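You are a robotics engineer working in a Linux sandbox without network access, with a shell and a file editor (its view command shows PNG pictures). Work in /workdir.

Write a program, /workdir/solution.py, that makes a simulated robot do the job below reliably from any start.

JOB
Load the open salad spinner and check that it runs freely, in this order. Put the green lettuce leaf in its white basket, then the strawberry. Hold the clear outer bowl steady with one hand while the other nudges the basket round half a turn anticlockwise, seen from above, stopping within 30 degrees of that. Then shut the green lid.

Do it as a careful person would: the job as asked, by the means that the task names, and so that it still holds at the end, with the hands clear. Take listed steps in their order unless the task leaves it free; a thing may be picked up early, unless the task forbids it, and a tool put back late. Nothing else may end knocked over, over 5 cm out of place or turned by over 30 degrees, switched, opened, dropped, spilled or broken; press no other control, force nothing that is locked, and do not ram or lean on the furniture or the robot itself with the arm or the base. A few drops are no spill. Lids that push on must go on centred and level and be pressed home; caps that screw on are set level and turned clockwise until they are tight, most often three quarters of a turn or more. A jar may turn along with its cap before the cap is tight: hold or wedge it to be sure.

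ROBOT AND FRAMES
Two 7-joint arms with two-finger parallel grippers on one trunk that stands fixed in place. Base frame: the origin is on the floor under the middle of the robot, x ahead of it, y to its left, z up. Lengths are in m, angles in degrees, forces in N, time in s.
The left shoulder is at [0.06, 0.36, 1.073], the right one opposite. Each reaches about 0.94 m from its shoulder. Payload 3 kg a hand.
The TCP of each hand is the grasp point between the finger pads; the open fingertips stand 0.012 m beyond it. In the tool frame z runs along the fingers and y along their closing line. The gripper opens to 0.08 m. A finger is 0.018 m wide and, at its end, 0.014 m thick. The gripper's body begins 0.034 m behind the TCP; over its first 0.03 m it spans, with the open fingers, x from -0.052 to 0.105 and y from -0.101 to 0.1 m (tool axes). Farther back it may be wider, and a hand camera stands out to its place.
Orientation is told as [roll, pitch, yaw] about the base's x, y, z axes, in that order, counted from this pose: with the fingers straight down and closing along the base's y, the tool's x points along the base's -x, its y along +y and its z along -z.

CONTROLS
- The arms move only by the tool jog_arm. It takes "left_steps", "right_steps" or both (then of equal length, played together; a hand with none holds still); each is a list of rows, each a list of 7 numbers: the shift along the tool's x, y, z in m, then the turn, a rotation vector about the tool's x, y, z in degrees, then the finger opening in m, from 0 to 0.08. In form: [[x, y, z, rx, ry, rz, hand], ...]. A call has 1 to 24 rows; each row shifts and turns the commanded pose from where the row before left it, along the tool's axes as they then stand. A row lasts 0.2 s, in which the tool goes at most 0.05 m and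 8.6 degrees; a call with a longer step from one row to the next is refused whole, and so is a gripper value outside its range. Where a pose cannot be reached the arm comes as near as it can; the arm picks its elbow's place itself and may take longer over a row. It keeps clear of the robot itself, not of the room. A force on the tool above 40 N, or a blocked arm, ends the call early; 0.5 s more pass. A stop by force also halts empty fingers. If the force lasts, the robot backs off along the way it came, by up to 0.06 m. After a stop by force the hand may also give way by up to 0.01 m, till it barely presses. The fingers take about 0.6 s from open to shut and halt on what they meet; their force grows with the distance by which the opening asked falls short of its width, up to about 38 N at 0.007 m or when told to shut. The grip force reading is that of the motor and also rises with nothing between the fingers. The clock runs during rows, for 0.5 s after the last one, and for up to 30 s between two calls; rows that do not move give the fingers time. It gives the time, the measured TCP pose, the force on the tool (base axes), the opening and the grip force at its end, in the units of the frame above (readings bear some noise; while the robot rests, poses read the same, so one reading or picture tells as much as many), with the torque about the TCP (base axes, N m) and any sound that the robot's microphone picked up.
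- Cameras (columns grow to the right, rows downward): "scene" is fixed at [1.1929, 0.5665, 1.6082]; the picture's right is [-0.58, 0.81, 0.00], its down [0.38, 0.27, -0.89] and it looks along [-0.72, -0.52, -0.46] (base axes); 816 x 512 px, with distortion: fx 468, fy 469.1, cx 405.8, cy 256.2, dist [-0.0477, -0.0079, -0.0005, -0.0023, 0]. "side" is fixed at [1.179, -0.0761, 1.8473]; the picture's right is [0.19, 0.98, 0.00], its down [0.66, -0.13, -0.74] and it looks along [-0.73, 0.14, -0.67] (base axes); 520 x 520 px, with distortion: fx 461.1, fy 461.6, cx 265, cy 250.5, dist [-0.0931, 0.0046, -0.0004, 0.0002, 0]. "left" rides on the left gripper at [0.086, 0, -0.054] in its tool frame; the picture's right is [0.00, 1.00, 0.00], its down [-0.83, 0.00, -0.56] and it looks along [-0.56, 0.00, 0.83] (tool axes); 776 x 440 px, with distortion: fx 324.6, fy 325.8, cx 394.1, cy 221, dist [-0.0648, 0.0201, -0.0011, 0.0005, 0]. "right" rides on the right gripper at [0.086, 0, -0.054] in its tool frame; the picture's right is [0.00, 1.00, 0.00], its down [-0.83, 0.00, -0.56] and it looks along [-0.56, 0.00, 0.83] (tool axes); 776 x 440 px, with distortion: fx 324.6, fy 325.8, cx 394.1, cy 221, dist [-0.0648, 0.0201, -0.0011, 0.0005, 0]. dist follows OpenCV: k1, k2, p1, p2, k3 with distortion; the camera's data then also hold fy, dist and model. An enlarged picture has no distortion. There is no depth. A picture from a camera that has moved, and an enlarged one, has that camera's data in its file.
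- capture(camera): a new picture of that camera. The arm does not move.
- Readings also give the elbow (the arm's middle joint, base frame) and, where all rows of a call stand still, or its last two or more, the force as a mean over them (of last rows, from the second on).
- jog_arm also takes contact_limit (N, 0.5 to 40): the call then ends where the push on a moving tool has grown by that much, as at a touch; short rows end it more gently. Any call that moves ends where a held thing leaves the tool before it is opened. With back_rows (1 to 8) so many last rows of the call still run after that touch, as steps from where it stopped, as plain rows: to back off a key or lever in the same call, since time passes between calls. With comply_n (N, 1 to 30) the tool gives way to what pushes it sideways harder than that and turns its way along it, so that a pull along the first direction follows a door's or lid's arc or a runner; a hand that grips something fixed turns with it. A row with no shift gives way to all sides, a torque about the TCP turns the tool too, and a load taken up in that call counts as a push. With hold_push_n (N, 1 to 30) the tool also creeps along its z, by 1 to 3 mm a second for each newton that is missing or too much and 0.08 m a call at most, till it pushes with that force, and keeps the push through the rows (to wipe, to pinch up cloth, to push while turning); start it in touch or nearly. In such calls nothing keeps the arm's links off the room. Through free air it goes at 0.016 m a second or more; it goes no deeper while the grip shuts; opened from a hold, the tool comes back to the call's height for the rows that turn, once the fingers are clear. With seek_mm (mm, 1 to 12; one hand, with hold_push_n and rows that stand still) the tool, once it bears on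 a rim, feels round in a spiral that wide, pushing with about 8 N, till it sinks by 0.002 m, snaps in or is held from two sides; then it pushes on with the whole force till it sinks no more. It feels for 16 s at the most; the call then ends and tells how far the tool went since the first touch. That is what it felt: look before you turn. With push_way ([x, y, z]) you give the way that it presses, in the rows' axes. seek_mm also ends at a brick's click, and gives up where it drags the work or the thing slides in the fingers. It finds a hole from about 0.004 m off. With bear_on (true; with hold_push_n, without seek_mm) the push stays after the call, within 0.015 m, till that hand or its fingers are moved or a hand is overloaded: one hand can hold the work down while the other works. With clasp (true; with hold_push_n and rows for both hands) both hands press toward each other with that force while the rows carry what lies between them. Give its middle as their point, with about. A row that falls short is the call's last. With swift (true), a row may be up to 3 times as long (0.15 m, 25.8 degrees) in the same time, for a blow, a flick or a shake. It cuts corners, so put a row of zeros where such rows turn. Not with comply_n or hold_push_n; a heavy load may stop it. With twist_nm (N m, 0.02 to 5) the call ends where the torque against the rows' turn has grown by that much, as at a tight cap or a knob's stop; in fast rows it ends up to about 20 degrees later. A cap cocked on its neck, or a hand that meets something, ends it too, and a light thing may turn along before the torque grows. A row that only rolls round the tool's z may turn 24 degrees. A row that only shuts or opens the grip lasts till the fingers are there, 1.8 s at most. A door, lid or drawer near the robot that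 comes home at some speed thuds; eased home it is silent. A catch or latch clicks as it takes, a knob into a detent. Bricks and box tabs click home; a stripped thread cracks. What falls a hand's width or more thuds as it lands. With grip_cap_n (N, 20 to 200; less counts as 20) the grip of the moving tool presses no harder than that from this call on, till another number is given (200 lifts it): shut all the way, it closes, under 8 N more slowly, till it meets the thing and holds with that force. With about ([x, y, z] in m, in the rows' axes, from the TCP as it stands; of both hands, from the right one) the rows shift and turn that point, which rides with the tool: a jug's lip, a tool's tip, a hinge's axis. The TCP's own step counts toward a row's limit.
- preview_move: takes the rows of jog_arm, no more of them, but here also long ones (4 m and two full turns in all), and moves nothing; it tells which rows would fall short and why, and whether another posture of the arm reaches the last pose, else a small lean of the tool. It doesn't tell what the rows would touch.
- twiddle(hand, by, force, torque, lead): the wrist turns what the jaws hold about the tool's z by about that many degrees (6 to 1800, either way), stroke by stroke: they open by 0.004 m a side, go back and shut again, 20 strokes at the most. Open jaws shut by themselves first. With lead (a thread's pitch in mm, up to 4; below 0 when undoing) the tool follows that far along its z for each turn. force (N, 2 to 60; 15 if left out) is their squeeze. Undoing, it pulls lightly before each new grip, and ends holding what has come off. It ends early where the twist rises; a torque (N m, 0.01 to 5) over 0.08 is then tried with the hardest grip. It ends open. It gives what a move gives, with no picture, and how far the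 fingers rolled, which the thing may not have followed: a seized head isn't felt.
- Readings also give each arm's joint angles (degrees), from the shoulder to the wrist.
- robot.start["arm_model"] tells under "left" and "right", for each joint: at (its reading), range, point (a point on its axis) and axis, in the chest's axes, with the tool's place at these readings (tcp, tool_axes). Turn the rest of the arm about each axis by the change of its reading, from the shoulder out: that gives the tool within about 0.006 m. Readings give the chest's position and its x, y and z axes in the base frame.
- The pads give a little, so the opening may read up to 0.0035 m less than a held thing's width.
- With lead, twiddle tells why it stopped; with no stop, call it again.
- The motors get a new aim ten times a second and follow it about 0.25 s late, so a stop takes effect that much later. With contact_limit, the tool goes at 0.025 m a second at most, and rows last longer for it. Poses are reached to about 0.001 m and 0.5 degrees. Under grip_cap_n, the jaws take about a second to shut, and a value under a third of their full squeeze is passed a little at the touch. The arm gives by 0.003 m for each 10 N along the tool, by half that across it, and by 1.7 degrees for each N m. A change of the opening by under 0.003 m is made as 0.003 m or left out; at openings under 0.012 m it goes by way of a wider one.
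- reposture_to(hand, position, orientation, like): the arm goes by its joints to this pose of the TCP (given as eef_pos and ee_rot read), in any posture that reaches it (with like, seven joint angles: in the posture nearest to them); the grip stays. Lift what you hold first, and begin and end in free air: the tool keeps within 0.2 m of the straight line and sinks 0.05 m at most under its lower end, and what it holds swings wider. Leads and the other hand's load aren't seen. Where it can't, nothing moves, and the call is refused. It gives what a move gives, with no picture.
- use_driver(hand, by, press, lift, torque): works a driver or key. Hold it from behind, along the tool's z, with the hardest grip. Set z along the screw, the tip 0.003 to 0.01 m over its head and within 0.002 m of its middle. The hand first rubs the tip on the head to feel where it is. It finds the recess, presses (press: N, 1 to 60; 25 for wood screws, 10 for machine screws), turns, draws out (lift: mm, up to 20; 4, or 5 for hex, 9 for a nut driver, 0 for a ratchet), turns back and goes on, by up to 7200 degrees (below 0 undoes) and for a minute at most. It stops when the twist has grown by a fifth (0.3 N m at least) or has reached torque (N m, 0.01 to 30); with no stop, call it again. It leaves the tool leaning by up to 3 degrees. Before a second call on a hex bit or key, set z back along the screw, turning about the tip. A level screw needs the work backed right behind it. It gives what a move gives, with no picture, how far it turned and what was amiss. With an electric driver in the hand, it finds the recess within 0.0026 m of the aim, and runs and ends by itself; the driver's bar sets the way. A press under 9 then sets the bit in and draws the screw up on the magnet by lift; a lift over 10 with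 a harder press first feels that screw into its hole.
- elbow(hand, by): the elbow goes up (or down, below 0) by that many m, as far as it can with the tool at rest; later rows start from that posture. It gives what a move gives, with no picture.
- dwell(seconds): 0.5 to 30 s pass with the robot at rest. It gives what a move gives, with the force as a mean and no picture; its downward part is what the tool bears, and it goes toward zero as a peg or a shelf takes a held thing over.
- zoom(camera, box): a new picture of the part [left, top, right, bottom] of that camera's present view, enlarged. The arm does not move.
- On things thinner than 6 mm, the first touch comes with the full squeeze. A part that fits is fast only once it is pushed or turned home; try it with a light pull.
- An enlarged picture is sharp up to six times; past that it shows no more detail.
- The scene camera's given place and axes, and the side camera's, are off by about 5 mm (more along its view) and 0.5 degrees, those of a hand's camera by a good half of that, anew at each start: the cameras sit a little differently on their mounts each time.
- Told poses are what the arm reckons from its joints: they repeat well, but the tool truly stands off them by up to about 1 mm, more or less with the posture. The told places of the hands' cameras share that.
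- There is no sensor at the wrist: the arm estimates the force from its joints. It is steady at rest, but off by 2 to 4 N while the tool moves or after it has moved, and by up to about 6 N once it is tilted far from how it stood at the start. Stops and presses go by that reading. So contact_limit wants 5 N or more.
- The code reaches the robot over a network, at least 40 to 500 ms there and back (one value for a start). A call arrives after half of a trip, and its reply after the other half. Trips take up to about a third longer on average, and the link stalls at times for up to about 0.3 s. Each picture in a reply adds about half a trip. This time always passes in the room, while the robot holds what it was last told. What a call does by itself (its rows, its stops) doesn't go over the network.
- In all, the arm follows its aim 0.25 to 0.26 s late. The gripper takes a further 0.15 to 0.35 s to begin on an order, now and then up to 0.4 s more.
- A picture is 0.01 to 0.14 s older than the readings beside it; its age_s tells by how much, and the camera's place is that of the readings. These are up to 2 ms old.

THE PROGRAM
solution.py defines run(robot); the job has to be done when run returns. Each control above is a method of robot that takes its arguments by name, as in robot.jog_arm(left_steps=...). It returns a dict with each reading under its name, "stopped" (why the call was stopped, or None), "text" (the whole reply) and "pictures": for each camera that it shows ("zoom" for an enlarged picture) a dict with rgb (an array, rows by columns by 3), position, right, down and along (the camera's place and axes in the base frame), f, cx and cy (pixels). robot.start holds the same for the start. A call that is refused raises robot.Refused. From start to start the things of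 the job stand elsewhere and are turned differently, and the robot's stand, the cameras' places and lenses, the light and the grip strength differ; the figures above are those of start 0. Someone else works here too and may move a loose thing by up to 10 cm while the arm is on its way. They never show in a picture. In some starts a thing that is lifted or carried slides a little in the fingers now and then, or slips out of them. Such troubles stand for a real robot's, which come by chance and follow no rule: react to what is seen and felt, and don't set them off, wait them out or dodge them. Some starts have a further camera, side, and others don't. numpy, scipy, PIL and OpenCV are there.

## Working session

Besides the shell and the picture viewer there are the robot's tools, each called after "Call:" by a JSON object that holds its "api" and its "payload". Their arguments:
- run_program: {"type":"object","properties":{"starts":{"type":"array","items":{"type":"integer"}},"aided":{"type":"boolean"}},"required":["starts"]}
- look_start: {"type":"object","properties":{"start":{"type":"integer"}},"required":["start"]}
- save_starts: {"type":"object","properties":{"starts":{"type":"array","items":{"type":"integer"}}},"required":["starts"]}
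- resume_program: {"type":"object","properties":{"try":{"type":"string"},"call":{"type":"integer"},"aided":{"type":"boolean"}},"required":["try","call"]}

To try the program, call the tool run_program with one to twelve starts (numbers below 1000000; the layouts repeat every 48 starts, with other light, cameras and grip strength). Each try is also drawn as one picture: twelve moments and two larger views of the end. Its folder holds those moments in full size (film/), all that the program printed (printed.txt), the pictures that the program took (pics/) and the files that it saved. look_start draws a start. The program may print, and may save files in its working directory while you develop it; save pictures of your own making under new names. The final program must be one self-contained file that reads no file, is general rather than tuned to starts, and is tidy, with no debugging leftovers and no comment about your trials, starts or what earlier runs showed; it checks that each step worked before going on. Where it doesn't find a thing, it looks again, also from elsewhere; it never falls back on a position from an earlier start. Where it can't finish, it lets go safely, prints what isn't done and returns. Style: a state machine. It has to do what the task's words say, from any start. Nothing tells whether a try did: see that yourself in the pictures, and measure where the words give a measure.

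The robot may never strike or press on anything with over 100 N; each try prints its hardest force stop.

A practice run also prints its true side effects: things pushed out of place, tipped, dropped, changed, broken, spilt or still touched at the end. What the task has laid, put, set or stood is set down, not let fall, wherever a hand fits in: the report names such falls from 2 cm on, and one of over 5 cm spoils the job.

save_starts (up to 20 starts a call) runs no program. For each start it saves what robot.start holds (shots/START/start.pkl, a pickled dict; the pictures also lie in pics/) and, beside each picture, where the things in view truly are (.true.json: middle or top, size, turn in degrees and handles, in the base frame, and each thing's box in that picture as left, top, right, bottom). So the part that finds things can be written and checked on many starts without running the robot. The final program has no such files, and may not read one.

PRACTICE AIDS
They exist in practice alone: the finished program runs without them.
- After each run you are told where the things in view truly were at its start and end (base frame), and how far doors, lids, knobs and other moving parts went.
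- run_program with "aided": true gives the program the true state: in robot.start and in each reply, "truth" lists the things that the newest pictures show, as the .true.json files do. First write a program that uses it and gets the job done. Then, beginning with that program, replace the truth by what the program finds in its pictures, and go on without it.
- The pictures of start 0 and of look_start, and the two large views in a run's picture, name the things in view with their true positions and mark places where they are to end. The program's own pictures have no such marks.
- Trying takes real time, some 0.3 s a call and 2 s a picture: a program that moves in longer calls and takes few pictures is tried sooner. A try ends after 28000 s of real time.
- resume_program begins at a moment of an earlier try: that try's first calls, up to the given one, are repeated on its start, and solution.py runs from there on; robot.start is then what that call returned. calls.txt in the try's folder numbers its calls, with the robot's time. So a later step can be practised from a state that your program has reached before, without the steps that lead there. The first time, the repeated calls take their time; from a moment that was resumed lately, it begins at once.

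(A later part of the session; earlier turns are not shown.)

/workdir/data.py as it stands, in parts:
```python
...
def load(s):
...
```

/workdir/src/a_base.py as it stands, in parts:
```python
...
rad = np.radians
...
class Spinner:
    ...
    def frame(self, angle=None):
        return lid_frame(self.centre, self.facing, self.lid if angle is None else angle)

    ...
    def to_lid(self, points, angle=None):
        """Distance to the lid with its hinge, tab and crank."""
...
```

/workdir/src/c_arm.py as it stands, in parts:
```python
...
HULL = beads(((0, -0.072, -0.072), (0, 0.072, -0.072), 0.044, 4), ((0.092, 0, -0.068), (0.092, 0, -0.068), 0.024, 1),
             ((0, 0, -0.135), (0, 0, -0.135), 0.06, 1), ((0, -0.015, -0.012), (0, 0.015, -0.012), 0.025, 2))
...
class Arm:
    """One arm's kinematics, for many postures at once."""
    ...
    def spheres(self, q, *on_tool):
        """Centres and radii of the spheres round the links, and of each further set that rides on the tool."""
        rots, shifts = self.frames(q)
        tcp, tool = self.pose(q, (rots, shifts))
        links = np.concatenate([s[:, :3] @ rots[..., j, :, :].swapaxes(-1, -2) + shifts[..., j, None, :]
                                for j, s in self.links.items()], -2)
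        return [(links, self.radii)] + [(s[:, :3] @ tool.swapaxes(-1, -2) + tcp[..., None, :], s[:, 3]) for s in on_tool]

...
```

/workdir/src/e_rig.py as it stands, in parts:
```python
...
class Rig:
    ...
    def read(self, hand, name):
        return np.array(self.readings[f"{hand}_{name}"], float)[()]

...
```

```bash
cd /workdir && ls runs && ls runs/*start2 | head -20 && sed -n 1,90p runs/013_start2/printed.txt | cut -c1-200
```

```text
003_start1
004_start0
005_start1
006_start1
007_start0
007_start14
008_start23
009_start23
010_start23
011_start23
012_start23
013_start0
013_start1
013_start2
calls.txt
film
film.png
pics
printed.txt
solution.py
        truth leaf ([0.543, -0.353, 0.904], -79.0, 0) | strawberry ([0.583, 0.387, 0.914], 49.0, 0) | spinner ([0.646, 0.159, 0.964], 116.0, 0) | basket -0.0 | lid 105.0
STATE survey 0.0
    spinner score 3.00
    spinner [0.6503 0.1621] -153.9 ERR [-2.7  0.1] -0.3
    food lettuce leaf [ 0.5445 -0.3543] 9 w 4.05 eyes 4 ERR [ 1.5 -1.3] -2
    food strawberry [0.582  0.3865] 0 w 4.06 eyes 4 ERR [-1.  -0.5] 0
STATE choose 0.0
STATE pick 0.0
    plan grasping right cost 0.40 fault 0.0000 [ 0.003 -0.018  0.     0.     0.     0.003  0.004] [ -0.  -8.   1. 136.   0.  51.  -8.]
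    plan placing right cost 7.74 fault 0.0000 [ 2.197 -0.682  0.032 -0.037  0.02   1.009] [  7.  61.  58.  43.  -9.  89. -84.]
    plan grasping left cost 1.67 fault 0.0001 [-3.268  0.638  0.    -0.001 -0.002 -0.     0.006] [ 65.  53.   3.  55. -41.  63. -97.]
    plan placing left cost 1.38 fault 0.0002 [-0.463  0.186 -0.389 -0.008  0.001  0.956] [-6. 21. 26. 89. 12. 86. -7.]
        10.9 right repost at [ 0.4319 -0.259   1.4257] off [ 0.5  0.4 -0.4] F [-0.6  2.  -1.8] gap 0.0799/0.0799 0.1 N 
        12.8 right repost at [ 0.3877 -0.4767  1.4485] off [-0.1 -0.3  0.4] F [-0.1  1.   0.3] gap 0.0799/0.0799 0.0 N 
        14.8 right repost at [ 0.2379 -0.6135  1.4669] off [-0.   0.2 -0.3] F [ 1.8  1.8 -1. ] gap 0.0799/0.0799 0.2 N 
        16.9 left jog_ar at [0.4147 0.2522 1.4379] off [0.2 0.  0.1] F [-1.  -1.1 -0.6] gap 0.0710/0.0710 0.1 N 
        18.9 left repost at [0.565  0.0969 1.3433] off [ 0.  -1.2  0. ] F [-0.2  0.3 -1.7] gap 0.0710/0.0710 0.0 N 
        20.9 left repost at [ 0.5983 -0.1321  1.1946] off [ 0.1 -0.3  0.4] F [-0.2 -0.5 -1.7] gap 0.0710/0.0710 0.1 N 
        23.7 left repost at [ 0.4771 -0.3553  0.9998] off [0.1 0.5 0.4] F [ 0.   0.6 -2.1] gap 0.0710/0.0710 0.1 N 
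    food lettuce leaf [ 0.5475 -0.3506] 11 w 0.83 eyes 1 ERR [4.5 2.4] 0
    plan grasping left cost 1.31 fault 0.0005 [-3.281  0.651  0.    -0.001  0.003  0.002  0.001] [ 66.  54.   1.  52. -40.  65. -96.]
        29.7 left jog_ar at [ 0.5221 -0.3519  0.9442] off [-0.2  0.1 -0.2] F [ 0.8  0.5 -0.1] gap 0.0710/0.0710 0.1 N 
    food lettuce leaf [ 0.5467 -0.3504] 11 w 0.83 eyes 1 ERR [3.7 2.6] -0
        32.8 left jog_ar at [ 0.5435 -0.3508  0.9167] off [-0.   0.1  0.1] F [ 0.  -0.5 -0.3] gap 0.0710/0.0710 0.0 N 
        35.0 left jog_ar at [ 0.5433 -0.3509  0.9167] off [-0.2 -0.   0.1] F [ 0.2 -0.5 -0.2] gap 0.0480/0.0480 0.0 N 
        37.1 left jog_ar at [ 0.5433 -0.351   0.9167] off [-0.2 -0.1  0.1] F [ 0.1 -0.7 -0.2] gap 0.0519/0.0520 0.1 N 
        39.2 left jog_ar at [ 0.5432 -0.351   0.9167] off [-0.3 -0.1  0.1] F [ 0.1 -0.7 -0.1] gap 0.0470/0.0470 0.1 N 
        41.4 left jog_ar at [ 0.5432 -0.351   0.9167] off [-0.3 -0.1  0.1] F [ 0.3 -0.6 -0.3] gap 0.0510/0.0510 0.0 N 
        43.5 left jog_ar at [ 0.5433 -0.3509  0.9167] off [-0.2 -0.   0.1] F [ 0.3 -0.6 -0.2] gap 0.0461/0.0460 0.1 N 
        45.2 left jog_ar at [ 0.5433 -0.3509  0.9167] off [-0.2 -0.   0.1] F [ 0.3 -0.6 -0.1] gap 0.0461/0.0455 0.1 N 
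        46.9 left jog_ar at [ 0.5433 -0.351   0.9167] off [-0.2 -0.1  0.1] F [ 0.1 -0.7 -0.2] gap 0.0461/0.0455 0.0 N 
        48.7 left jog_ar at [ 0.5433 -0.351   0.9167] off [-0.2 -0.1  0.1] F [ 0.3 -0.6 -0.3] gap 0.0461/0.0455 0.0 N 
        50.4 left jog_ar at [ 0.5433 -0.351   0.9167] off [-0.2 -0.1  0.1] F [ 0.3 -0.7 -0.3] gap 0.0461/0.0455 0.0 N 
        52.6 left jog_ar at [ 0.5432 -0.351   0.9167] off [-0.3 -0.1  0.1] F [ 0.3 -0.8 -0.2] gap 0.0500/0.0501 0.0 N 
        54.5 left jog_ar at [ 0.5433 -0.3509  0.9167] off [-0.2 -0.   0.1] F [ 0.3 -0.5 -0.1] gap 0.0449/0.0451 0.0 N 
        56.2 left jog_ar at [ 0.5433 -0.351   0.9167] off [-0.2 -0.1  0.1] F [ 0.3 -0.8 -0.2] gap 0.0490/0.0489 0.0 N 
        58.2 left jog_ar at [ 0.5432 -0.351   0.9167] off [-0.3 -0.1  0.1] F [ 0.2 -0.8 -0.2] gap 0.0440/0.0439 0.1 N 
        60.3 left jog_ar at [ 0.5433 -0.351   0.9167] off [-0.2 -0.1  0.1] F [ 0.1 -0.7 -0.1] gap 0.0480/0.0480 0.1 N 
        62.4 left jog_ar at [ 0.5432 -0.351   0.9167] off [-0.3 -0.1  0.1] F [ 0.2 -0.7 -0.1] gap 0.0430/0.0430 0.0 N 
        64.4 left jog_ar at [ 0.5433 -0.351   0.9167] off [-0.2 -0.1  0.1] F [ 0.2 -0.7 -0.2] gap 0.0470/0.0470 0.0 N 
        66.5 left jog_ar at [ 0.5433 -0.351   0.9167] off [-0.2 -0.1  0.1] F [ 0.1 -0.7  0. ] gap 0.0420/0.0420 0.4 N 
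        68.4 left jog_ar at [ 0.5433 -0.351   0.9167] off [-0.2 -0.1  0.1] F [ 0.  -0.7 -0.2] gap 0.0413/0.0414 1.0 N 
        70.8 left jog_ar at [ 0.5433 -0.351   0.9168] off [-0.2 -0.1  0.2] F [ 0.1 -0.7 -0.2] gap 0.0403/0.0407 0.0 N 
        72.7 left jog_ar at [ 0.5433 -0.351   0.9168] off [-0.2 -0.1  0.2] F [ 0.  -0.7 -0.2] gap 0.0442/0.0443 0.0 N 
        74.7 left jog_ar at [ 0.5432 -0.351   0.9167] off [-0.3 -0.1  0.1] F [ 0.1 -0.8 -0.1] gap 0.0393/0.0393 0.0 N 
        76.6 left jog_ar at [ 0.5433 -0.351   0.9167] off [-0.2 -0.1  0.1] F [ 0.1 -0.8 -0.2] gap 0.0433/0.0433 0.0 N 
        78.7 left jog_ar at [ 0.5433 -0.351   0.9168] off [-0.2 -0.1  0.2] F [ 0.1 -0.7 -0.1] gap 0.0384/0.0383 0.2 N 
        80.4 left jog_ar at [ 0.5433 -0.351   0.9168] off [-0.2 -0.1  0.2] F [ 0.3 -0.7 -0.1] gap 0.0424/0.0424 0.0 N 
        81.9 left jog_ar at [ 0.5433 -0.351   0.9174] off [-0.2 -0.1  0.8] F [ 0.6 -1.1  0.4] gap 0.0358/0.0374 2.5 N stopped in row 1 (left hand): the held thing left the tool; the commanded pose is 
        84.8 left jog_ar at [ 0.4799 -0.3564  1.0041] off [ 0.2 -0.2 -0.6] F [ 0.1  0.7 -2.3] gap 0.0384/0.0374 0.0 N 
        86.5 left jog_ar at [ 0.4801 -0.3565  1.0044] off [ 0.4 -0.3 -0.3] F [ 0.1  0.9 -2. ] gap 0.0384/0.0378 0.1 N 
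        88.3 left jog_ar at [ 0.48   -0.3565  1.0044] off [ 0.3 -0.3 -0.3] F [ 0.1  0.9 -2. ] gap 0.0384/0.0378 0.0 N 
        90.0 left jog_ar at [ 0.4801 -0.3565  1.0044] off [ 0.4 -0.3 -0.3] F [ 0.1  1.  -2. ] gap 0.0384/0.0378 0.0 N 
        91.7 left jog_ar at [ 0.48   -0.3565  1.0044] off [ 0.3 -0.3 -0.3] F [-0.1  1.  -2.1] gap 0.0384/0.0378 0.1 N 
pick: the lettuce leaf has slipped out
STATE recover 91.7
        truth leaf ([0.544, -0.35, 0.905], -71.0, 0)
STATE survey 91.7
    spinner score 1.19
    spinner [0.6582 0.1615] -154.0 ERR [ 5.2 -0.5] -0.4
    food lettuce leaf [ 0.5478 -0.3476] 17 w 3.26 eyes 3 ERR [3.8 2.4] -2
    food strawberry [0.5878 0.3905] 0 w 2.04 eyes 2 ERR [4.8 3.5] 0
STATE choose 91.7
STATE pick 91.7
    plan grasping right cost 0.50 fault 0.0000 [-0.009 -0.114  0.    -0.002 -0.004 -0.004  0.001] [-19. -12.  19. 140.   8.  45. -22.]
    plan placing right cost 4.46 fault 0.0412 [ 3.206  0.006 -0.239  0.032  0.006  0.965] [  73.   61.  -75.   53.   71.   92. -161.]
    plan grasping left cost 1.70 fault 0.0005 [ 2.955  0.705  0.    -0.001  0.005  0.002  0.003] [ 67.  56.  -1.  50. -41.  67. -93.]
    plan placing left cost 1.51 fault 0.0004 [-1.86   0.23  -0.394 -0.004  0.001  0.957] [-21.  38.  62.  78. -36. 109. -65.]
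       103.2 left jog_ar at [ 0.4801 -0.3565  1.0044] off [ 0.4 -0.3 -0.3] F [ 0.1  0.8 -1.9] gap 0.0714/0.0710 0.0 N 
       104.4 left repost at [ 0.4795 -0.357   1.0017] off [0.7 0.1 0.5] F [-0.8 -0.5 -0.9] gap 0.0714/0.0710 0.2 N 
    food lettuce leaf [ 0.5479 -0.3474] 16 w 0.91 eyes 1 ERR [3.9 2.6] -3
    plan grasping left cost 1.68 fault 0.0001 [ 2.955  0.705  0.    -0.001  0.005  0.002  0.003] [ 66.  56.   1.  50. -43.  67. -92.]
       109.1 left jog_ar at [ 0.5208 -0.3507  0.944 ] off [-0.4 -0.4  0.7] F [ 0.2 -0.8 -1.3] gap 0.0714/0.0710 0.1 N 
    food lettuce leaf [ 0.5473 -0.3473] 16 w 0.92 eyes 1 ERR [3.3 2.7] -3
       112.0 left jog_ar at [ 0.5436 -0.3478  0.9161] off [-0.2  0.2 -0.5] F [-0.4  1.6 -0.7] gap 0.0714/0.0710 0.1 N 
       114.2 left jog_ar at [ 0.5435 -0.348   0.9165] off [-0.3  0.  -0.1] F [ 0.   1.7 -0.9] gap 0.0484/0.0480 0.1 N 
       115.9 left jog_ar at [ 0.5435 -0.348   0.9165] off [-0.3  0.  -0.1] F [-0.1  1.6 -0.9] gap 0.0484/0.0478 0.1 N 
       117.6 left jog_ar at [ 0.5435 -0.348   0.9165] off [-0.3  0.  -0.1] F [-0.1  1.8 -0.9] gap 0.0484/0.0478 0.1 N 
       119.4 left jog_ar at [ 0.5435 -0.348   0.9165] off [-0.3  0.  -0.1] F [-0.1  1.6 -0.9] gap 0.0484/0.0478 0.0 N 
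       121.1 left jog_ar at [ 0.5435 -0.348   0.9165] off [-0.3  0.  -0.1] F [ 0.   1.6 -0.8] gap 0.0484/0.0478 0.1 N 
       122.8 left jog_ar at [ 0.5435 -0.348   0.9165] off [-0.3  0.  -0.1] F [-0.1  1.7 -1.1] gap 0.0524/0.0524 0.0 N 
       124.8 left jog_ar at [ 0.5435 -0.348   0.9165] off [-0.3  0.  -0.1] F [ 0.   1.8 -1. ] gap 0.0475/0.0474 0.1 N 
       126.5 left jog_ar at [ 0.5435 -0.348   0.9165] off [-0.3  0.  -0.1] F [-0.1  1.6 -1. ] gap 0.0475/0.0469 0.1 N 
       128.3 left jog_ar at [ 0.5435 -0.348   0.9165] off [-0.3  0.  -0.1] F [ 0.   1.6 -1. ] gap 0.0475/0.0469 0.2 N 
       130.0 left jog_ar at [ 0.5435 -0.348   0.9165] off [-0.3  0.  -0.1] F [ 0.   1.6 -0.9] gap 0.0475/0.0469 0.0 N 
       131.7 left jog_ar at [ 0.5435 -0.348   0.9165] off [-0.3  0.  -0.1] F [ 0.   1.6 -1. ] gap 0.0475/0.0469 0.1 N 
       133.8 left jog_ar at [ 0.5435 -0.348   0.9165] off [-0.3  0.  -0.1] F [-0.2  1.7 -1. ] gap 0.0514/0.0515 0.1 N 
       135.7 left jog_ar at [ 0.5435 -0.348   0.9165] off [-0.3  0.  -0.1] F [-0.1  1.7 -0.9] gap 0.0463/0.0465 0.0 N 
       137.5 left jog_ar at [ 0.5435 -0.348   0.9165] off [-0.3  0.  -0.1] F [ 0.   1.7 -1. ] gap 0.0504/0.0503 0.1 N 
       139.4 left jog_ar at [ 0.5435 -0.348   0.9165] off [-0.3  0.  -0.1] F [ 0.2  1.6 -0.9] gap 0.0454/0.0453 0.1 N 
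```

```bash
cd /workdir && sed -n 90,200p runs/013_start2/printed.txt | cut -c1-200 | grep -v "jog_ar.*0\.9165" | head -70; grep -n "reposture" runs/013_start2/calls.txt | sed -n 7,16p | cut -c1-330
```

```text
       198.4 left jog_ar at [ 0.4789 -0.3563  1.0017] off [-0.   0.5  0.5] F [ 0.1  0.9 -1.4] gap 0.0365/0.0376 4.6 N 
STATE place 198.4
       200.9 left repost at [ 0.5113 -0.2842  1.0073] off [ 0.3 -0.1 -0. ] F [ 0.4 -0.4 -0.1] gap 0.0367/0.0376 4.6 N 
       202.6 left repost at [ 0.5229 -0.2213  1.0588] off [-0.1 -0.2  0.2] F [ 0.1 -0.5 -0.7] gap 0.0367/0.0376 4.3 N 
       204.3 left repost at [ 0.6297 -0.0797  1.2045] off [-0.1  0.1  0. ] F [ 0.6  0.1 -0.4] gap 0.0365/0.0376 4.6 N 
       206.4 left repost at [0.6479 0.0565 1.1373] off [-0.3 -0.7  0.3] F [ 0.2  0.2 -1. ] gap 0.0365/0.0376 5.0 N 
       208.5 left repost at [0.6245 0.1763 1.0997] off [0.5 0.2 0.7] F [-1.3 -1.6 -1.2] gap 0.0365/0.0376 3.9 N 
        truth leaf ([0.622, 0.172, 1.087], 7.0, 33) | spinner ([0.59, 0.151, 0.964], 79.0, 0) | basket 2.8 | lid 74.0
    ring score 0.13
place: the spinner is not where it was
STATE recover 208.5
STATE survey 208.5
    spinner score 0.77
    spinner [0.3347 0.2047] -12.7 ERR [-262.3   54.7] 178.0
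       214.7 left repost at [0.6043 0.2773 1.2561] off [-0.1  0.1  0. ] F [-0.3  0.3 -2.1] gap 0.0365/0.0376 4.6 N 
       216.5 left repost at [0.4863 0.3412 1.4377] off [-0.9 -0.1  0.3] F [-0.7  0.  -0.1] gap 0.0365/0.0376 4.7 N 
       218.1 left repost at [0.4319 0.3397 1.4635] off [ 0.2 -0.   0.4] F [-0.2 -0.3 -1.1] gap 0.0365/0.0376 4.5 N 
       219.8 left repost at [0.3698 0.3603 1.4665] off [ 0.   0.1 -0.7] F [-0.8 -0.2  0. ] gap 0.0365/0.0376 4.3 N 
        truth leaf ([0.376, 0.364, 1.457], 103.0, 41) | lid 75.3
    spinner score 1.46
    spinner [0.3313 0.2025] -11.2 ERR [-265.7   52.5] 179.6
    food strawberry [0.5827 0.3858] 0 w 3.34 eyes 3 ERR [-0.3 -1.2] 0
STATE choose 219.8
STATE place 219.8
    plan placing left cost 1.33 fault 0.0006 [-0.171  0.191 -0.394 -0.005  0.001  0.956] [ 16. -40.   6. 152.  29.  77.   4.]
       225.9 left repost at [0.3906 0.2367 1.2966] off [ 0.5 -0.4  0.3] F [-0.8 -0.2 -1.8] gap 0.0365/0.0376 4.4 N 
       228.0 left repost at [0.3206 0.167  1.0998] off [ 0.1 -0.1  0.8] F [-0.7 -0.6 -0.1] gap 0.0365/0.0376 4.5 N 
        truth leaf ([0.324, 0.165, 1.087], 102.0, 35)
    ring score 0.08
place: the spinner is not where it was
STATE recover 228.0
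        truth leaf ([0.325, 0.165, 1.087], 102.0, 35)
STATE survey 228.0
    spinner score 0.75
    spinner [0.3358 0.2014] -11.1 ERR [-261.2   51.4] 179.6
       234.7 left repost at [0.3898 0.2375 1.2974] off [-0.4 -0.1  0.4] F [-1.8 -0.2 -2.1] gap 0.0365/0.0376 5.3 N 
       236.8 left repost at [0.37   0.3601 1.4671] off [ 0.2 -0.1 -0.1] F [-0.1 -0.2 -2.5] gap 0.0365/0.0376 4.2 N 
        truth leaf ([0.377, 0.363, 1.457], 103.0, 41)
    spinner score 1.40
    spinner [0.3319 0.2001] -10.8 ERR [-265.1   50.1] 179.9
    food strawberry [0.5826 0.3848] 0 w 3.24 eyes 3 ERR [-0.4 -2.2] 0
STATE choose 236.8
STATE place 236.8
    plan placing left cost 1.38 fault 0.0003 [-1.726  0.213 -0.386 -0.01   0.001  0.957] [ 12. -35.  18. 144.   5.  95. -73.]
       242.7 left repost at [0.3765 0.2556 1.2942] off [-0.  -0.5  0.2] F [ 0.2  0.5 -0.4] gap 0.0365/0.0376 4.8 N 
       244.7 left repost at [0.2982 0.2154 1.0986] off [ 0.2 -0.4 -0.4] F [-1.2 -0.4 -1.2] gap 0.0365/0.0376 4.3 N 
        truth leaf ([0.297, 0.212, 1.087], 13.0, 34) | lid 79.8
    ring score 0.08
place: the spinner is not where it was
STATE recover 244.7
STATE survey 244.7
    spinner score 0.60
    spinner [0.5953 0.151 ] 174.0 ERR [-1.7  1. ] 4.7
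       251.3 left repost at [0.3031 0.3025 1.2804] off [ 0.2 -0.2  1. ] F [ 0.4  0.2 -0.6] gap 0.0365/0.0376 4.8 N 
       253.8 left repost at [0.3701 0.3603 1.4671] off [ 0.3  0.1 -0.1] F [0.8 0.6 0.6] gap 0.0365/0.0376 4.4 N 
        truth leaf ([0.377, 0.364, 1.457], 103.0, 41)
    spinner score 0.96
    spinner [0.3262 0.202 ] -11.4 ERR [-270.8   52. ] 179.4
       258.0 left repost at [0.3339 0.5031 1.4671] off [-0.7 -0.2 -0.1] F [-0.1  0.3 -1.4] gap 0.0365/0.0376 4.4 N 
       259.9 left repost at [0.2367 0.6138 1.4669] off [-0.8 -0.3 -0.3] F [ 0.1 -0.6 -0.6] gap 0.0365/0.0376 4.2 N 
       261.8 right repost at [ 0.335  -0.5012  1.4669] off [ 0.   1.3 -0.2] F [-1.3 -1.2  0.4] gap 0.0799/0.0799 0.0 N 
       263.6 right repost at [ 0.3701 -0.3589  1.4668] off [ 0.1  0.9 -0.4] F [-0.3  0.8 -0.3] gap 0.0799/0.0799 0.1 N 
        truth leaf ([0.239, 0.622, 1.457], 158.0, 41)
    spinner score 1.10
    spinner [0.3176 0.1985] -9.7 ERR [-279.4   48.5] -179.0
    food strawberry [0.5827 0.3857] 0 w 3.25 eyes 3 ERR [-0.3 -1.3] 0
STATE choose 263.6
STATE place 263.6
    plan placing left cost 1.46 fault 0.0004 [-0.026  0.179  0.394 -0.003 -0.001  0.956] [ -2. -42.  31. 147.   2.  88.  15.]
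       270.0 left repost at [0.3884 0.4088 1.3017] off [ 0.6 -0.5 -0.1] F [-0.7 -0.7  0.1] gap 0.0365/0.0376 4.4 N 
47:47 104.4 s reposture_to
96:96 200.9 s reposture_to
97:97 202.6 s reposture_to
98:98 204.3 s reposture_to
99:99 206.4 s reposture_to
100:100 208.5 s reposture_to
106:106 214.7 s reposture_to
107:107 216.5 s reposture_to
108:108 218.1 s reposture_to
109:109 219.8 s reposture_to
```

View /workdir/runs/013_start2/film.png

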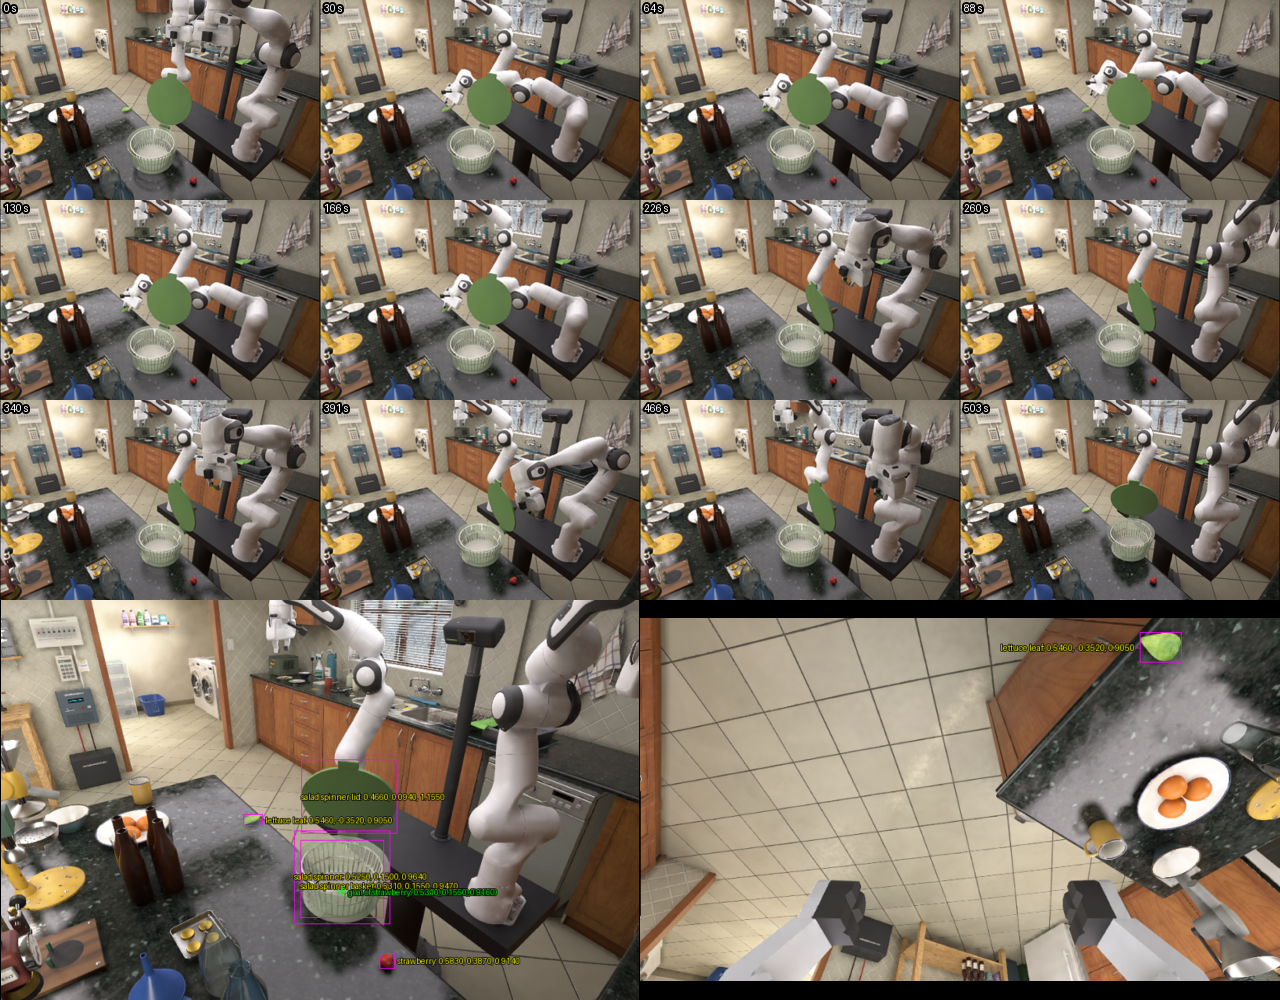

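```bash
cd /workdir && cat > solution.py <<'EOF'
def run(robot):
    s = robot.start
    print('Q', s['time_s'], s['left_joint angles'], s['left_eef_pos'], s['left_ee_rot'], s['left_elbow'])
    print(s['text'][:600])
    for cam in ('scene', 'side'):
        try:
            r = robot.capture(camera=cam)
        except Exception as e:
            print(e); continue
        print([(t['name'], t.get('centre'), t.get('yaw'), t.get('now')) for t in r.get('truth', []) if 'spinner' in t['name'] and 'top' not in t])
EOF
sed -n 92,102p runs/013_start2/calls.txt
```

```text
92 192.2 s jog_arm
93 193.9 s jog_arm
94 195.5 s jog_arm
95 198.4 s jog_arm
96 200.9 s reposture_to
97 202.6 s reposture_to
98 204.3 s reposture_to
99 206.4 s reposture_to
100 208.5 s reposture_to
101 208.9 s capture
102 209.6 s capture
```

Call:
{"api": "resume_program", "payload": {"try": "runs/013_start2", "call": 97, "aided": true}}

```text
start 2: the program ran to its end; ended at 204 s after 2 calls; force stops 0; side effects: leaf broken; leaf is still touched; picture: runs/014_start2/film.png
truly, at the start (base frame, m): lettuce leaf middle [0.543, -0.353, 0.904], turned -79.0 degrees; salad spinner basket top [0.653, 0.162, 0.916], turned 116.0 degrees; strawberry middle [0.583, 0.387, 0.914], turned 49.0 degrees; salad spinner middle [0.646, 0.159, 0.964], turned 116.0 degrees; salad spinner basket middle [0.653, 0.162, 0.947], turned to -0.0 degrees (shut 0.0, open 360.0); salad spinner lid middle [0.498, 0.086, 1.158], turned to 105.0 degrees (shut 0.0, open 105.0); salad spinner crank middle [0.466, 0.07, 1.103], turned to -0.0 degrees (shut 0.0, open 360.0)
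truly, at the end (base frame, m): lettuce leaf middle [0.52, -0.217, 1.047], turned -105.0 degrees; salad spinner basket top [0.653, 0.162, 0.916], turned 116.0 degrees; strawberry middle [0.583, 0.387, 0.914], turned 49.0 degrees; salad spinner middle [0.646, 0.159, 0.964], turned 116.0 degrees; salad spinner basket middle [0.653, 0.162, 0.947], turned to -0.0 degrees (shut 0.0, open 360.0); salad spinner lid middle [0.498, 0.086, 1.158], turned to 105.0 degrees (shut 0.0, open 105.0); salad spinner crank middle [0.466, 0.07, 1.103], turned to -0.0 degrees (shut 0.0, open 360.0); plain brew bottle middle [0.9, -0.22, 1.014], turned -90.0 degrees; tumbler middle [0.87, -0.35, 0.953], turned 90.0 degrees; plain brew bottle middle [0.9, -0.145, 1.014], turned -90.0 degrees
truly, parts that move: salad spinner basket turns from 0 (shut) to 360 (open) degrees: -0 at the start, -0 to -0 on the way, -0 at the end; salad spinner lid turns from 0 (shut) to 105 (open) degrees: 105 at the start, 105 to 105 on the way, 105 at the end; salad spinner crank turns from 0 (shut) to 360 (open) degrees: -0 at the start, -0 to -0 on the way, -0 at the end
Q 202.6 [36.2, 45.7, 38.8, 62.5, -54.5, 89.1, -142.7] [0.523, -0.2213, 1.0587] [-27.5, 8.6, 142.0] [0.2481, 0.1582, 1.248]
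time_s: 202.6
left_eef_pos: [0.523, -0.2213, 1.0587]
left_ee_rot: [-27.5, 8.6, 142.0]
left_wrist_force: [0.1, -0.5, -0.7]
left_torque: [0.14, -0.07, 0.03]
left_finger_gap: 0.0367
left_grasp_force: 5.2
left_joint angles: [36.2, 45.7, 38.8, 62.5, -54.5, 89.1, -142.7]
left_elbow: [0.2481, 0.1582, 1.248]
right_eef_pos: [0.2385, -0.6129, 1.467]
right_ee_rot: [0.0, -1.0, -54.8]
right_wrist_force: [-0.5, 1.6, -0.9]
right_torque: [-0.16, 0.01, -0.09]
right_finger_gap: 0.0799
right_grasp_force: 0.1
right_joint angles: [-54.1, -25.1, -0.4, 82.1, -0.2, 122.0, 0.2]
right_elbow: [0.0249, -0.312, 1.394]
che
[('salad spinner', [0.646, 0.159, 0.964], 116.0, None), ('salad spinner basket', [0.653, 0.162, 0.947], None, -0.0), ('salad spinner lid', [0.498, 0.086, 1.158], None, 105.0), ('salad spinner crank', [0.466, 0.07, 1.103], None, -0.0)]
[('salad spinner', [0.646, 0.159, 0.964], 116.0, None), ('salad spinner basket', [0.653, 0.162, 0.947], None, -0.0), ('salad spinner lid', [0.498, 0.086, 1.158], None, 105.0), ('salad spinner crank', [0.466, 0.07, 1.103], None, -0.0)]
```

Call:
{"api": "resume_program", "payload": {"try": "runs/013_start2", "call": 98, "aided": true}}

```text
start 2: the program ran to its end; ended at 206 s after 2 calls; force stops 0; side effects: leaf broken; leaf is still touched; picture: runs/015_start2/film.png
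truly, at the start (base frame, m): lettuce leaf middle [0.543, -0.353, 0.904], turned -79.0 degrees; salad spinner basket top [0.653, 0.162, 0.916], turned 116.0 degrees; strawberry middle [0.583, 0.387, 0.914], turned 49.0 degrees; salad spinner middle [0.646, 0.159, 0.964], turned 116.0 degrees; salad spinner basket middle [0.653, 0.162, 0.947], turned to -0.0 degrees (shut 0.0, open 360.0); salad spinner lid middle [0.498, 0.086, 1.158], turned to 105.0 degrees (shut 0.0, open 105.0); salad spinner crank middle [0.466, 0.07, 1.103], turned to -0.0 degrees (shut 0.0, open 360.0)
truly, at the end (base frame, m): lettuce leaf middle [0.628, -0.076, 1.193], turned -93.0 degrees; salad spinner basket top [0.653, 0.162, 0.916], turned 116.0 degrees; strawberry middle [0.583, 0.387, 0.914], turned 49.0 degrees; salad spinner middle [0.646, 0.159, 0.964], turned 116.0 degrees; salad spinner basket middle [0.653, 0.162, 0.947], turned to -0.0 degrees (shut 0.0, open 360.0); salad spinner lid middle [0.498, 0.086, 1.158], turned to 105.0 degrees (shut 0.0, open 105.0); plain brew bottle middle [0.9, -0.145, 1.014], turned -90.0 degrees; plain brew bottle middle [0.9, -0.22, 1.014], turned -90.0 degrees; crown cap middle [0.877, 0.048, 0.908], turned 90.0 degrees; plain brew bottle middle [0.985, -0.145, 1.014], turned -90.0 degrees; crown cap middle [0.877, 0.094, 0.908], turned 90.0 degrees; crown cap tin middle [0.9, 0.071, 0.91], turned 94.0 degrees; crown cap middle [0.923, 0.048, 0.908], turned 90.0 degrees; plain brew bottle middle [0.985, -0.22, 1.014], turned -90.0 degrees; tumbler middle [0.87, -0.35, 0.953], turned 90.0 degrees
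truly, parts that move: salad spinner basket turns from 0 (shut) to 360 (open) degrees: -0 at the start, -0 to -0 on the way, -0 at the end; salad spinner lid turns from 0 (shut) to 105 (open) degrees: 105 at the start, 105 to 105 on the way, 105 at the end; salad spinner crank turns from 0 (shut) to 360 (open) degrees: -0 at the start, -0 to -0 on the way, -0 at the end
Q 204.3 [14.9, 33.7, 49.4, 67.6, -60.9, 90.7, -148.9] [0.6298, -0.0795, 1.2046] [-32.7, 16.3, 146.8] [0.2571, 0.2432, 1.306]
time_s: 204.3
left_eef_pos: [0.6298, -0.0795, 1.2046]
left_ee_rot: [-32.7, 16.3, 146.8]
left_wrist_force: [0.6, 0.1, -0.4]
left_torque: [-0.1, -0.01, -0.02]
left_finger_gap: 0.0365
left_grasp_force: 5.1
left_joint angles: [14.9, 33.7, 49.4, 67.6, -60.9, 90.7, -148.9]
left_elbow: [0.2571, 0.2432, 1.306]
right_eef_pos: [0.2385, -0.6127, 1.467]
right_ee_rot: [0.0, -1.0, -54.8]
right_wrist_force: [-0.2, 1.3, -1.1]
right_torque: [-0.15, -0.09, -0.05]
right_finger_gap: 0.0799
right_grasp_force: 0.1
right_joint angles: [-54.1, -25.1, -0.4, 82.1, -0.2, 122.0, 0.2]
right_elbow: [0.0249, -0.312, 1.394]

[('salad spinner', [0.646, 0.159, 0.964], 116.0, None), ('salad spinner basket', [0.653, 0.162, 0.947], None, -0.0), ('salad spinner lid', [0.498, 0.086, 1.158], None, 105.0)]
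[('salad spinner', [0.646, 0.159, 0.964], 116.0, None), ('salad spinner basket', [0.653, 0.162, 0.947], None, -0.0), ('salad spinner lid', [0.498, 0.086, 1.158], None, 105.0)]
```

Call:
{"api": "resume_program", "payload": {"try": "runs/013_start2", "call": 99, "aided": true}}

```text
start 2: the program ran to its end; ended at 208 s after 2 calls; force stops 0; side effects: leaf broken; leaf is still touched; picture: runs/016_start2/film.png
truly, at the start (base frame, m): lettuce leaf middle [0.543, -0.353, 0.904], turned -79.0 degrees; salad spinner basket top [0.653, 0.162, 0.916], turned 116.0 degrees; strawberry middle [0.583, 0.387, 0.914], turned 49.0 degrees; salad spinner middle [0.646, 0.159, 0.964], turned 116.0 degrees; salad spinner basket middle [0.653, 0.162, 0.947], turned to -0.0 degrees (shut 0.0, open 360.0); salad spinner lid middle [0.498, 0.086, 1.158], turned to 105.0 degrees (shut 0.0, open 105.0); salad spinner crank middle [0.466, 0.07, 1.103], turned to -0.0 degrees (shut 0.0, open 360.0)
truly, at the end (base frame, m): lettuce leaf middle [0.645, 0.055, 1.125], turned -45.0 degrees; salad spinner basket top [0.653, 0.162, 0.916], turned 116.0 degrees; strawberry middle [0.583, 0.387, 0.914], turned 49.0 degrees; salad spinner middle [0.646, 0.159, 0.964], turned 116.0 degrees; salad spinner basket middle [0.653, 0.162, 0.947], turned to -0.0 degrees (shut 0.0, open 360.0); salad spinner lid middle [0.498, 0.086, 1.158], turned to 105.0 degrees (shut 0.0, open 105.0); crown cap middle [0.877, 0.048, 0.908], turned 90.0 degrees; crown cap middle [0.877, 0.094, 0.908], turned 90.0 degrees; crown cap tin middle [0.9, 0.071, 0.91], turned 94.0 degrees; soda carafe middle [0.9, 0.231, 0.995], turned -90.0 degrees; plain brew bottle middle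 [0.9, -0.145, 1.014], turned -90.0 degrees; crown cap middle [0.923, 0.048, 0.908], turned 90.0 degrees; crown cap middle [0.923, 0.094, 0.908], turned 90.0 degrees; plain brew bottle middle [0.9, -0.22, 1.014], turned -90.0 degrees; soda carafe middle [0.9, 0.341, 0.995], turned -90.0 degrees; plain brew bottle middle [0.985, -0.145, 1.014], turned -90.0 degrees
truly, parts that move: salad spinner basket turns from 0 (shut) to 360 (open) degrees: -0 at the start, -0 to -0 on the way, -0 at the end; salad spinner lid turns from 0 (shut) to 105 (open) degrees: 105 at the start, 105 to 105 on the way, 105 at the end; salad spinner crank turns from 0 (shut) to 360 (open) degrees: -0 at the start, -0 to -0 on the way, -0 at the end
Q 206.4 [-1.9, 35.1, 53.8, 72.4, -47.3, 99.8, -107.6] [0.648, 0.0566, 1.1374] [-19.5, 14.3, -157.7] [0.2841, 0.3012, 1.303]
time_s: 206.4
left_eef_pos: [0.648, 0.0566, 1.1374]
left_ee_rot: [-19.5, 14.3, -157.7]
left_wrist_force: [0.2, 0.2, -1.0]
left_torque: [0.0, 0.0, -0.03]
left_finger_gap: 0.0365
left_grasp_force: 5.1
left_joint angles: [-1.9, 35.1, 53.8, 72.4, -47.3, 99.8, -107.6]
left_elbow: [0.2841, 0.3012, 1.303]
right_eef_pos: [0.2381, -0.6128, 1.4671]
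right_ee_rot: [0.0, -1.0, -54.8]
right_wrist_force: [-0.5, 1.0, -0.6]
right_torque: [-0.09, -0.13, -0.04]
right_finger_gap: 0.0799
right_grasp_force: 0.1
right_joint angles: [-54.1, -25.1, -0.4, 82.1, -0.2, 122.0, 0.2]
right_elbow: [0.0249, -0.312, 1.394]
che
[('salad spinner', [0.646, 0.159, 0.964], 116.0, None), ('salad spinner basket', [0.653, 0.162, 0.947], None, -0.0), ('salad spinner lid', [0.498, 0.086, 1.158], None, 105.0)]
[('salad spinner', [0.646, 0.159, 0.964], 116.0, None), ('salad spinner basket', [0.653, 0.162, 0.947], None, -0.0), ('salad spinner lid', [0.498, 0.086, 1.158], None, 105.0)]
```

Call:
{"api": "resume_program", "payload": {"try": "runs/013_start2", "call": 100, "aided": true}}

```text
start 2: the program ran to its end; ended at 210 s after 2 calls; force stops 0; side effects: leaf broken; leaf is still touched; picture: runs/017_start2/film.png
truly, at the start (base frame, m): lettuce leaf middle [0.543, -0.353, 0.904], turned -79.0 degrees; salad spinner basket top [0.653, 0.162, 0.916], turned 116.0 degrees; strawberry middle [0.583, 0.387, 0.914], turned 49.0 degrees; salad spinner middle [0.646, 0.159, 0.964], turned 116.0 degrees; salad spinner basket middle [0.653, 0.162, 0.947], turned to -0.0 degrees (shut 0.0, open 360.0); salad spinner lid middle [0.498, 0.086, 1.158], turned to 105.0 degrees (shut 0.0, open 105.0); salad spinner crank middle [0.466, 0.07, 1.103], turned to -0.0 degrees (shut 0.0, open 360.0)
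truly, at the end (base frame, m): lettuce leaf middle [0.622, 0.172, 1.087], turned 7.0 degrees; salad spinner basket top [0.597, 0.15, 0.916], turned 82.0 degrees; strawberry middle [0.583, 0.387, 0.914], turned 49.0 degrees; salad spinner middle [0.59, 0.151, 0.964], turned 79.0 degrees; salad spinner basket middle [0.597, 0.15, 0.947], turned to 2.8 degrees (shut 0.0, open 360.0); salad spinner lid middle [0.5, 0.168, 1.158], turned to 74.0 degrees (shut 0.0, open 105.0); salad spinner crank middle [0.442, 0.181, 1.13], turned to 2.1 degrees (shut 0.0, open 360.0); soda carafe middle [0.9, 0.231, 0.995], turned -90.0 degrees; crown cap middle [0.877, 0.094, 0.908], turned 90.0 degrees; crown cap middle [0.877, 0.048, 0.908], turned 90.0 degrees; soda carafe middle [0.9, 0.341, 0.995], turned -90.0 degrees; crown cap tin middle [0.9, 0.071, 0.91], turned 94.0 degrees; crown cap middle [0.923, 0.094, 0.908], turned 90.0 degrees; crown cap middle [0.923, 0.048, 0.908], turned 90.0 degrees; funnel middle [1.02, 0.171, 0.962], turned 130.0 degrees; plain brew bottle middle [0.9, -0.145, 1.014], turned -90.0 degrees
truly, parts that move: salad spinner basket turns from 0 (shut) to 360 (open) degrees: -0 at the start, -0 to -0 on the way, -0 at the end; salad spinner lid turns from 0 (shut) to 105 (open) degrees: 105 at the start, 74 to 105 on the way, 74 at the end; salad spinner crank turns from 0 (shut) to 360 (open) degrees: -0 at the start, -0 to 2.1 on the way, 2.1 at the end; salad spinner basket turns from 0 (shut) to 360 (open) degrees: 4 at the start, 2.8 to 4 on the way, 2.8 at the end
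Q 208.5 [-21.2, 38.4, 62.7, 77.5, -36.4, 109.7, -64.5] [0.6246, 0.1763, 1.0994] [-22.6, 13.3, -106.4] [0.2971, 0.3732, 1.297]
time_s: 208.5
left_eef_pos: [0.6246, 0.1763, 1.0994]
left_ee_rot: [-22.6, 13.3, -106.4]
left_wrist_force: [-1.3, -1.6, -1.2]
left_torque: [0.03, -0.08, -0.31]
left_finger_gap: 0.0365
left_grasp_force: 5.1
left_joint angles: [-21.2, 38.4, 62.7, 77.5, -36.4, 109.7, -64.5]
left_elbow: [0.2971, 0.3732, 1.297]
right_eef_pos: [0.2385, -0.6128, 1.467]
right_ee_rot: [0.0, -1.0, -54.8]
right_wrist_force: [0.2, 1.6, -0.1]
right_torque: [-0.12, -0.04, 0.04]
right_finger_gap: 0.0799
right_grasp_force: 0.1
right_joint angles: [-54.1, -25.1, -0.4, 82.1, -0.2, 122.0, 0.2]
right_elbow: [0.0249, -0.312, 1.394]
[('salad spinner', [0.59, 0.151, 0.964], 79.0, None), ('salad spinner basket', [0.597, 0.15, 0.947], None, 2.8), ('salad spinner lid', [0.5, 0.168, 1.158], None, 74.0), ('salad spinner crank', [0.442, 0.181, 1.13], None, 2.1)]
[('salad spinner', [0.59, 0.151, 0.964], 79.0, None), ('salad spinner basket', [0.597, 0.15, 0.947], None, 2.8), ('salad spinner lid', [0.5, 0.168, 1.158], None, 74.0), ('salad spinner crank', [0.442, 0.181, 1.13], None, 2.1)]
```

```bash
cd /workdir && ls; cat data.py; ls tmp | head -50; cat t13.py
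```

```text
build.py
data.py
devlib.py
exp.py
geo.py
pics
runs
shots
show.sh
show_truth.py
solution.py
src
start0
sub.py
t1.py
t10.py
t11.py
t12.py
t13.py
t14.py
t15.py
t16.py
t17.py
t2.py
t3.py
t4.py
t5.py
t6.py
t7.py
t8.py
t9.py
tmp
import pickle,json,glob,numpy as np
def load(s):
    d=pickle.load(open(f'/workdir/shots/{s}/start.pkl','rb')); th={}
    for f in glob.glob(f'/workdir/shots/{s}/pics/*.true.json'):
        for t in json.load(open(f))['things']:
            th[t['name']+('T' if 'top' in t else '')]=t
    pv=np.array(th['salad spinner lid']['pivot']); c=np.array(th['salad spinner basket']['pivot'])
    T=dict(c=c[:2],hinge=np.arctan2(*(pv-c)[1::-1]),leaf=np.array(th['lettuce leaf']['centre']),leaf_yaw=th['lettuce leaf']['yaw'],
           berry=np.array(th['strawberry']['centre']),berry_yaw=th['strawberry']['yaw'])
    return d,T
a.png
b.png
e0.png
e1.png
e10.png
e11.png
e2.png
e3.png
e4.png
e5.png
e6.png
e7.png
e8.png
e9.png
m.png
m_scene_0.png
m_scene_12.png
m_scene_18.png
m_scene_6.png
pa.txt
pb.txt
routes.pkl
sph.png
src_v1
top.png
import sys,time
exec(''.join(open('src/'+f).read() for f in('a_base.py','b_vision.py','c_arm.py','d_moves.py')))
from data import load
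np.set_printoptions(precision=3,suppress=True,linewidth=200)
def show(tag,w,mv,p,t):
    lid=mv.lid and mv.lid(*p.numbers[:,None])[0]
    room,un=w.judge(p.postures,mv.opening,mv.load,mv.touches,lid)
    own=mv.path(*p.numbers[:,None])[2][0]
    print('  %-7s %-5s %s cost %5.2f own %.2f room %5.1f un %.1f n %s q %s t %.1f'%(tag,p.hand,'ok ' if p.sound else 'BAD',p.cost,own,room.min()*1000,un.max(),np.where(np.abs(np.array(mv.bounds)).max(1)>0.2,np.degrees(p.numbers).round(),p.numbers) if tag[:5]!='place' else np.r_[np.degrees(p.numbers[:3]).round(),p.numbers[3:]],np.degrees(p.postures[0]).astype(int),t),flush=True)
for s in map(int,sys.argv[1:]):
    d,T=load(s); rng=np.random.default_rng(0); arms={h:Arm(h,d) for h in HANDS}; sp=Spinner(np.r_[T['c'],0],T['hinge'])
    other=dict(left='right',right='left'); rest={h:resting(arms[h]) for h in HANDS}
    W=lambda h,o=None:World(arms[h],arms[other[h]].outline(rest[other[h]] if o is None else o),sp,[],[T['leaf'],T['berry']])
    print(s,T['c'],'hinge %.0f'%np.degrees(T['hinge']),T['leaf'][:2],T['berry'][:2])
    def S(tag,h,mv,o=None,q=None):
        t=time.time(); w=W(h,o); p=search(w,mv,rest[h] if q is None else q,rng); show(tag,w,mv,p,time.time()-t); return p
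    def Rt(h,a,b,op,load=0):
        t=time.time(); r=route(W(h),a,b,rng,op,load); print('      route',None if r is None else (len(r),round(effort(np.diff(r,axis=0)).sum(),2),round(effort(b-a),2)),'t %.1f'%(time.time()-t))
    for f,k in((LEAF,'leaf'),(BERRY,'berry')):
        h=min(HANDS,key=lambda h:norm(arms[h].shoulder-T[k]))
        g=S(k,h,grasping(f,Sighting(T[k],rad(T[k+'_yaw']+90),1)))
        Rt(h,rest[h],g.postures[0],0.08)
        p=S('place',h,placing(f,sp,g.numbers[1]),q=g.postures[0])
        Rt(h,g.postures[0],p.postures[0],f.width,f.length/2)
    for h in HANDS:
        p=S('nudge',h,nudging(sp)); S('hold',other[h],holding(sp),p.postures[[0,2,5]])
    for h in HANDS: S('lid',h,shutting(sp,(0,rad(40))))
```

```bash
cd /workdir && export OMP_NUM_THREADS=1 OPENBLAS_NUM_THREADS=1 && cat > t18.py <<'EOF'
exec(''.join(open('src/'+f).read() for f in('a_base.py','b_vision.py','c_arm.py','d_moves.py')))
from data import load
np.set_printoptions(precision=3,suppress=True,linewidth=200)
d,T=load(2); arm=Arm('left',d); sp=Spinner(np.r_[T['c'],0],T['hinge'])
a=rad([-1.9, 35.1, 53.8, 72.4, -47.3, 99.8, -107.6]); b=rad([-21.2, 38.4, 62.7, 77.5, -36.4, 109.7, -64.5])
for k in np.linspace(0,1,11):
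    q=a+k*(b-a); out=[]
    for name,(c,r) in zip(('links','hull','palm'),arm.spheres(q,HULL,arm.palm)):
        dd=sp.to_lid(c)-r; i=np.argmin(dd); h,*ax=sp.frame()
        out.append('%s %d %.1f %s'%(name,i,dd[i]*1000,(c[i]-h)@np.array(ax).T))
    print('%.1f'%k,*out)
EOF
python t18.py; cat runs/017_start2/film/* 2>/dev/null | head -c 0; ls runs/017_start2/film runs/017_start2/pics
```

```text
0.0 links 14 44.5 [ 0.309 -0.077 -0.082] hull 5 46.8 [ 0.214 -0.135 -0.108] palm 19 49.0 [ 0.155 -0.112 -0.073]
0.1 links 14 48.5 [ 0.303 -0.07  -0.092] hull 5 52.4 [ 0.206 -0.125 -0.117] palm 18 54.8 [ 0.137 -0.101 -0.079]
0.2 links 14 53.9 [ 0.298 -0.063 -0.103] hull 5 59.2 [ 0.199 -0.115 -0.125] palm 36 59.6 [ 0.125 -0.08  -0.071]
0.3 links 14 60.6 [ 0.292 -0.055 -0.113] hull 0 63.8 [ 0.161 -0.017 -0.114] palm 36 64.0 [ 0.12  -0.073 -0.075]
0.4 links 14 68.3 [ 0.287 -0.046 -0.123] hull 0 63.5 [ 0.157 -0.008 -0.113] palm 36 68.5 [ 0.114 -0.066 -0.08 ]
0.5 links 14 76.9 [ 0.282 -0.038 -0.133] hull 0 63.1 [ 0.153  0.    -0.113] palm 36 73.1 [ 0.109 -0.06  -0.084]
0.6 links 14 86.0 [ 0.277 -0.029 -0.143] hull 0 62.8 [ 0.15   0.008 -0.113] palm 34 75.7 [ 0.133  0.033 -0.088]
0.7 links 7 93.3 [ 0.314  0.186 -0.086] hull 0 62.5 [ 0.147  0.016 -0.112] palm 34 73.4 [ 0.131  0.039 -0.085]
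0.8 links 7 99.7 [ 0.311  0.194 -0.092] hull 0 62.3 [ 0.145  0.023 -0.112] palm 34 71.3 [ 0.13   0.044 -0.083]
0.9 links 7 106.6 [ 0.308  0.202 -0.098] hull 0 62.3 [ 0.142  0.03  -0.112] palm 34 69.6 [ 0.128  0.049 -0.082]
1.0 links 7 113.7 [ 0.305  0.211 -0.104] hull 0 62.5 [ 0.141  0.036 -0.113] palm 34 68.3 [ 0.127  0.053 -0.08 ]
runs/017_start2/film:
00_201s.png
01_201s.png
02_201s.png
03_209s.png
04_209s.png
05_209s.png
06_209s.png
07_209s.png
08_209s.png
09_210s.png
10_210s.png
11_210s.png

runs/017_start2/pics:
130_scene.json
130_scene.png
131_side.json
131_side.png
```

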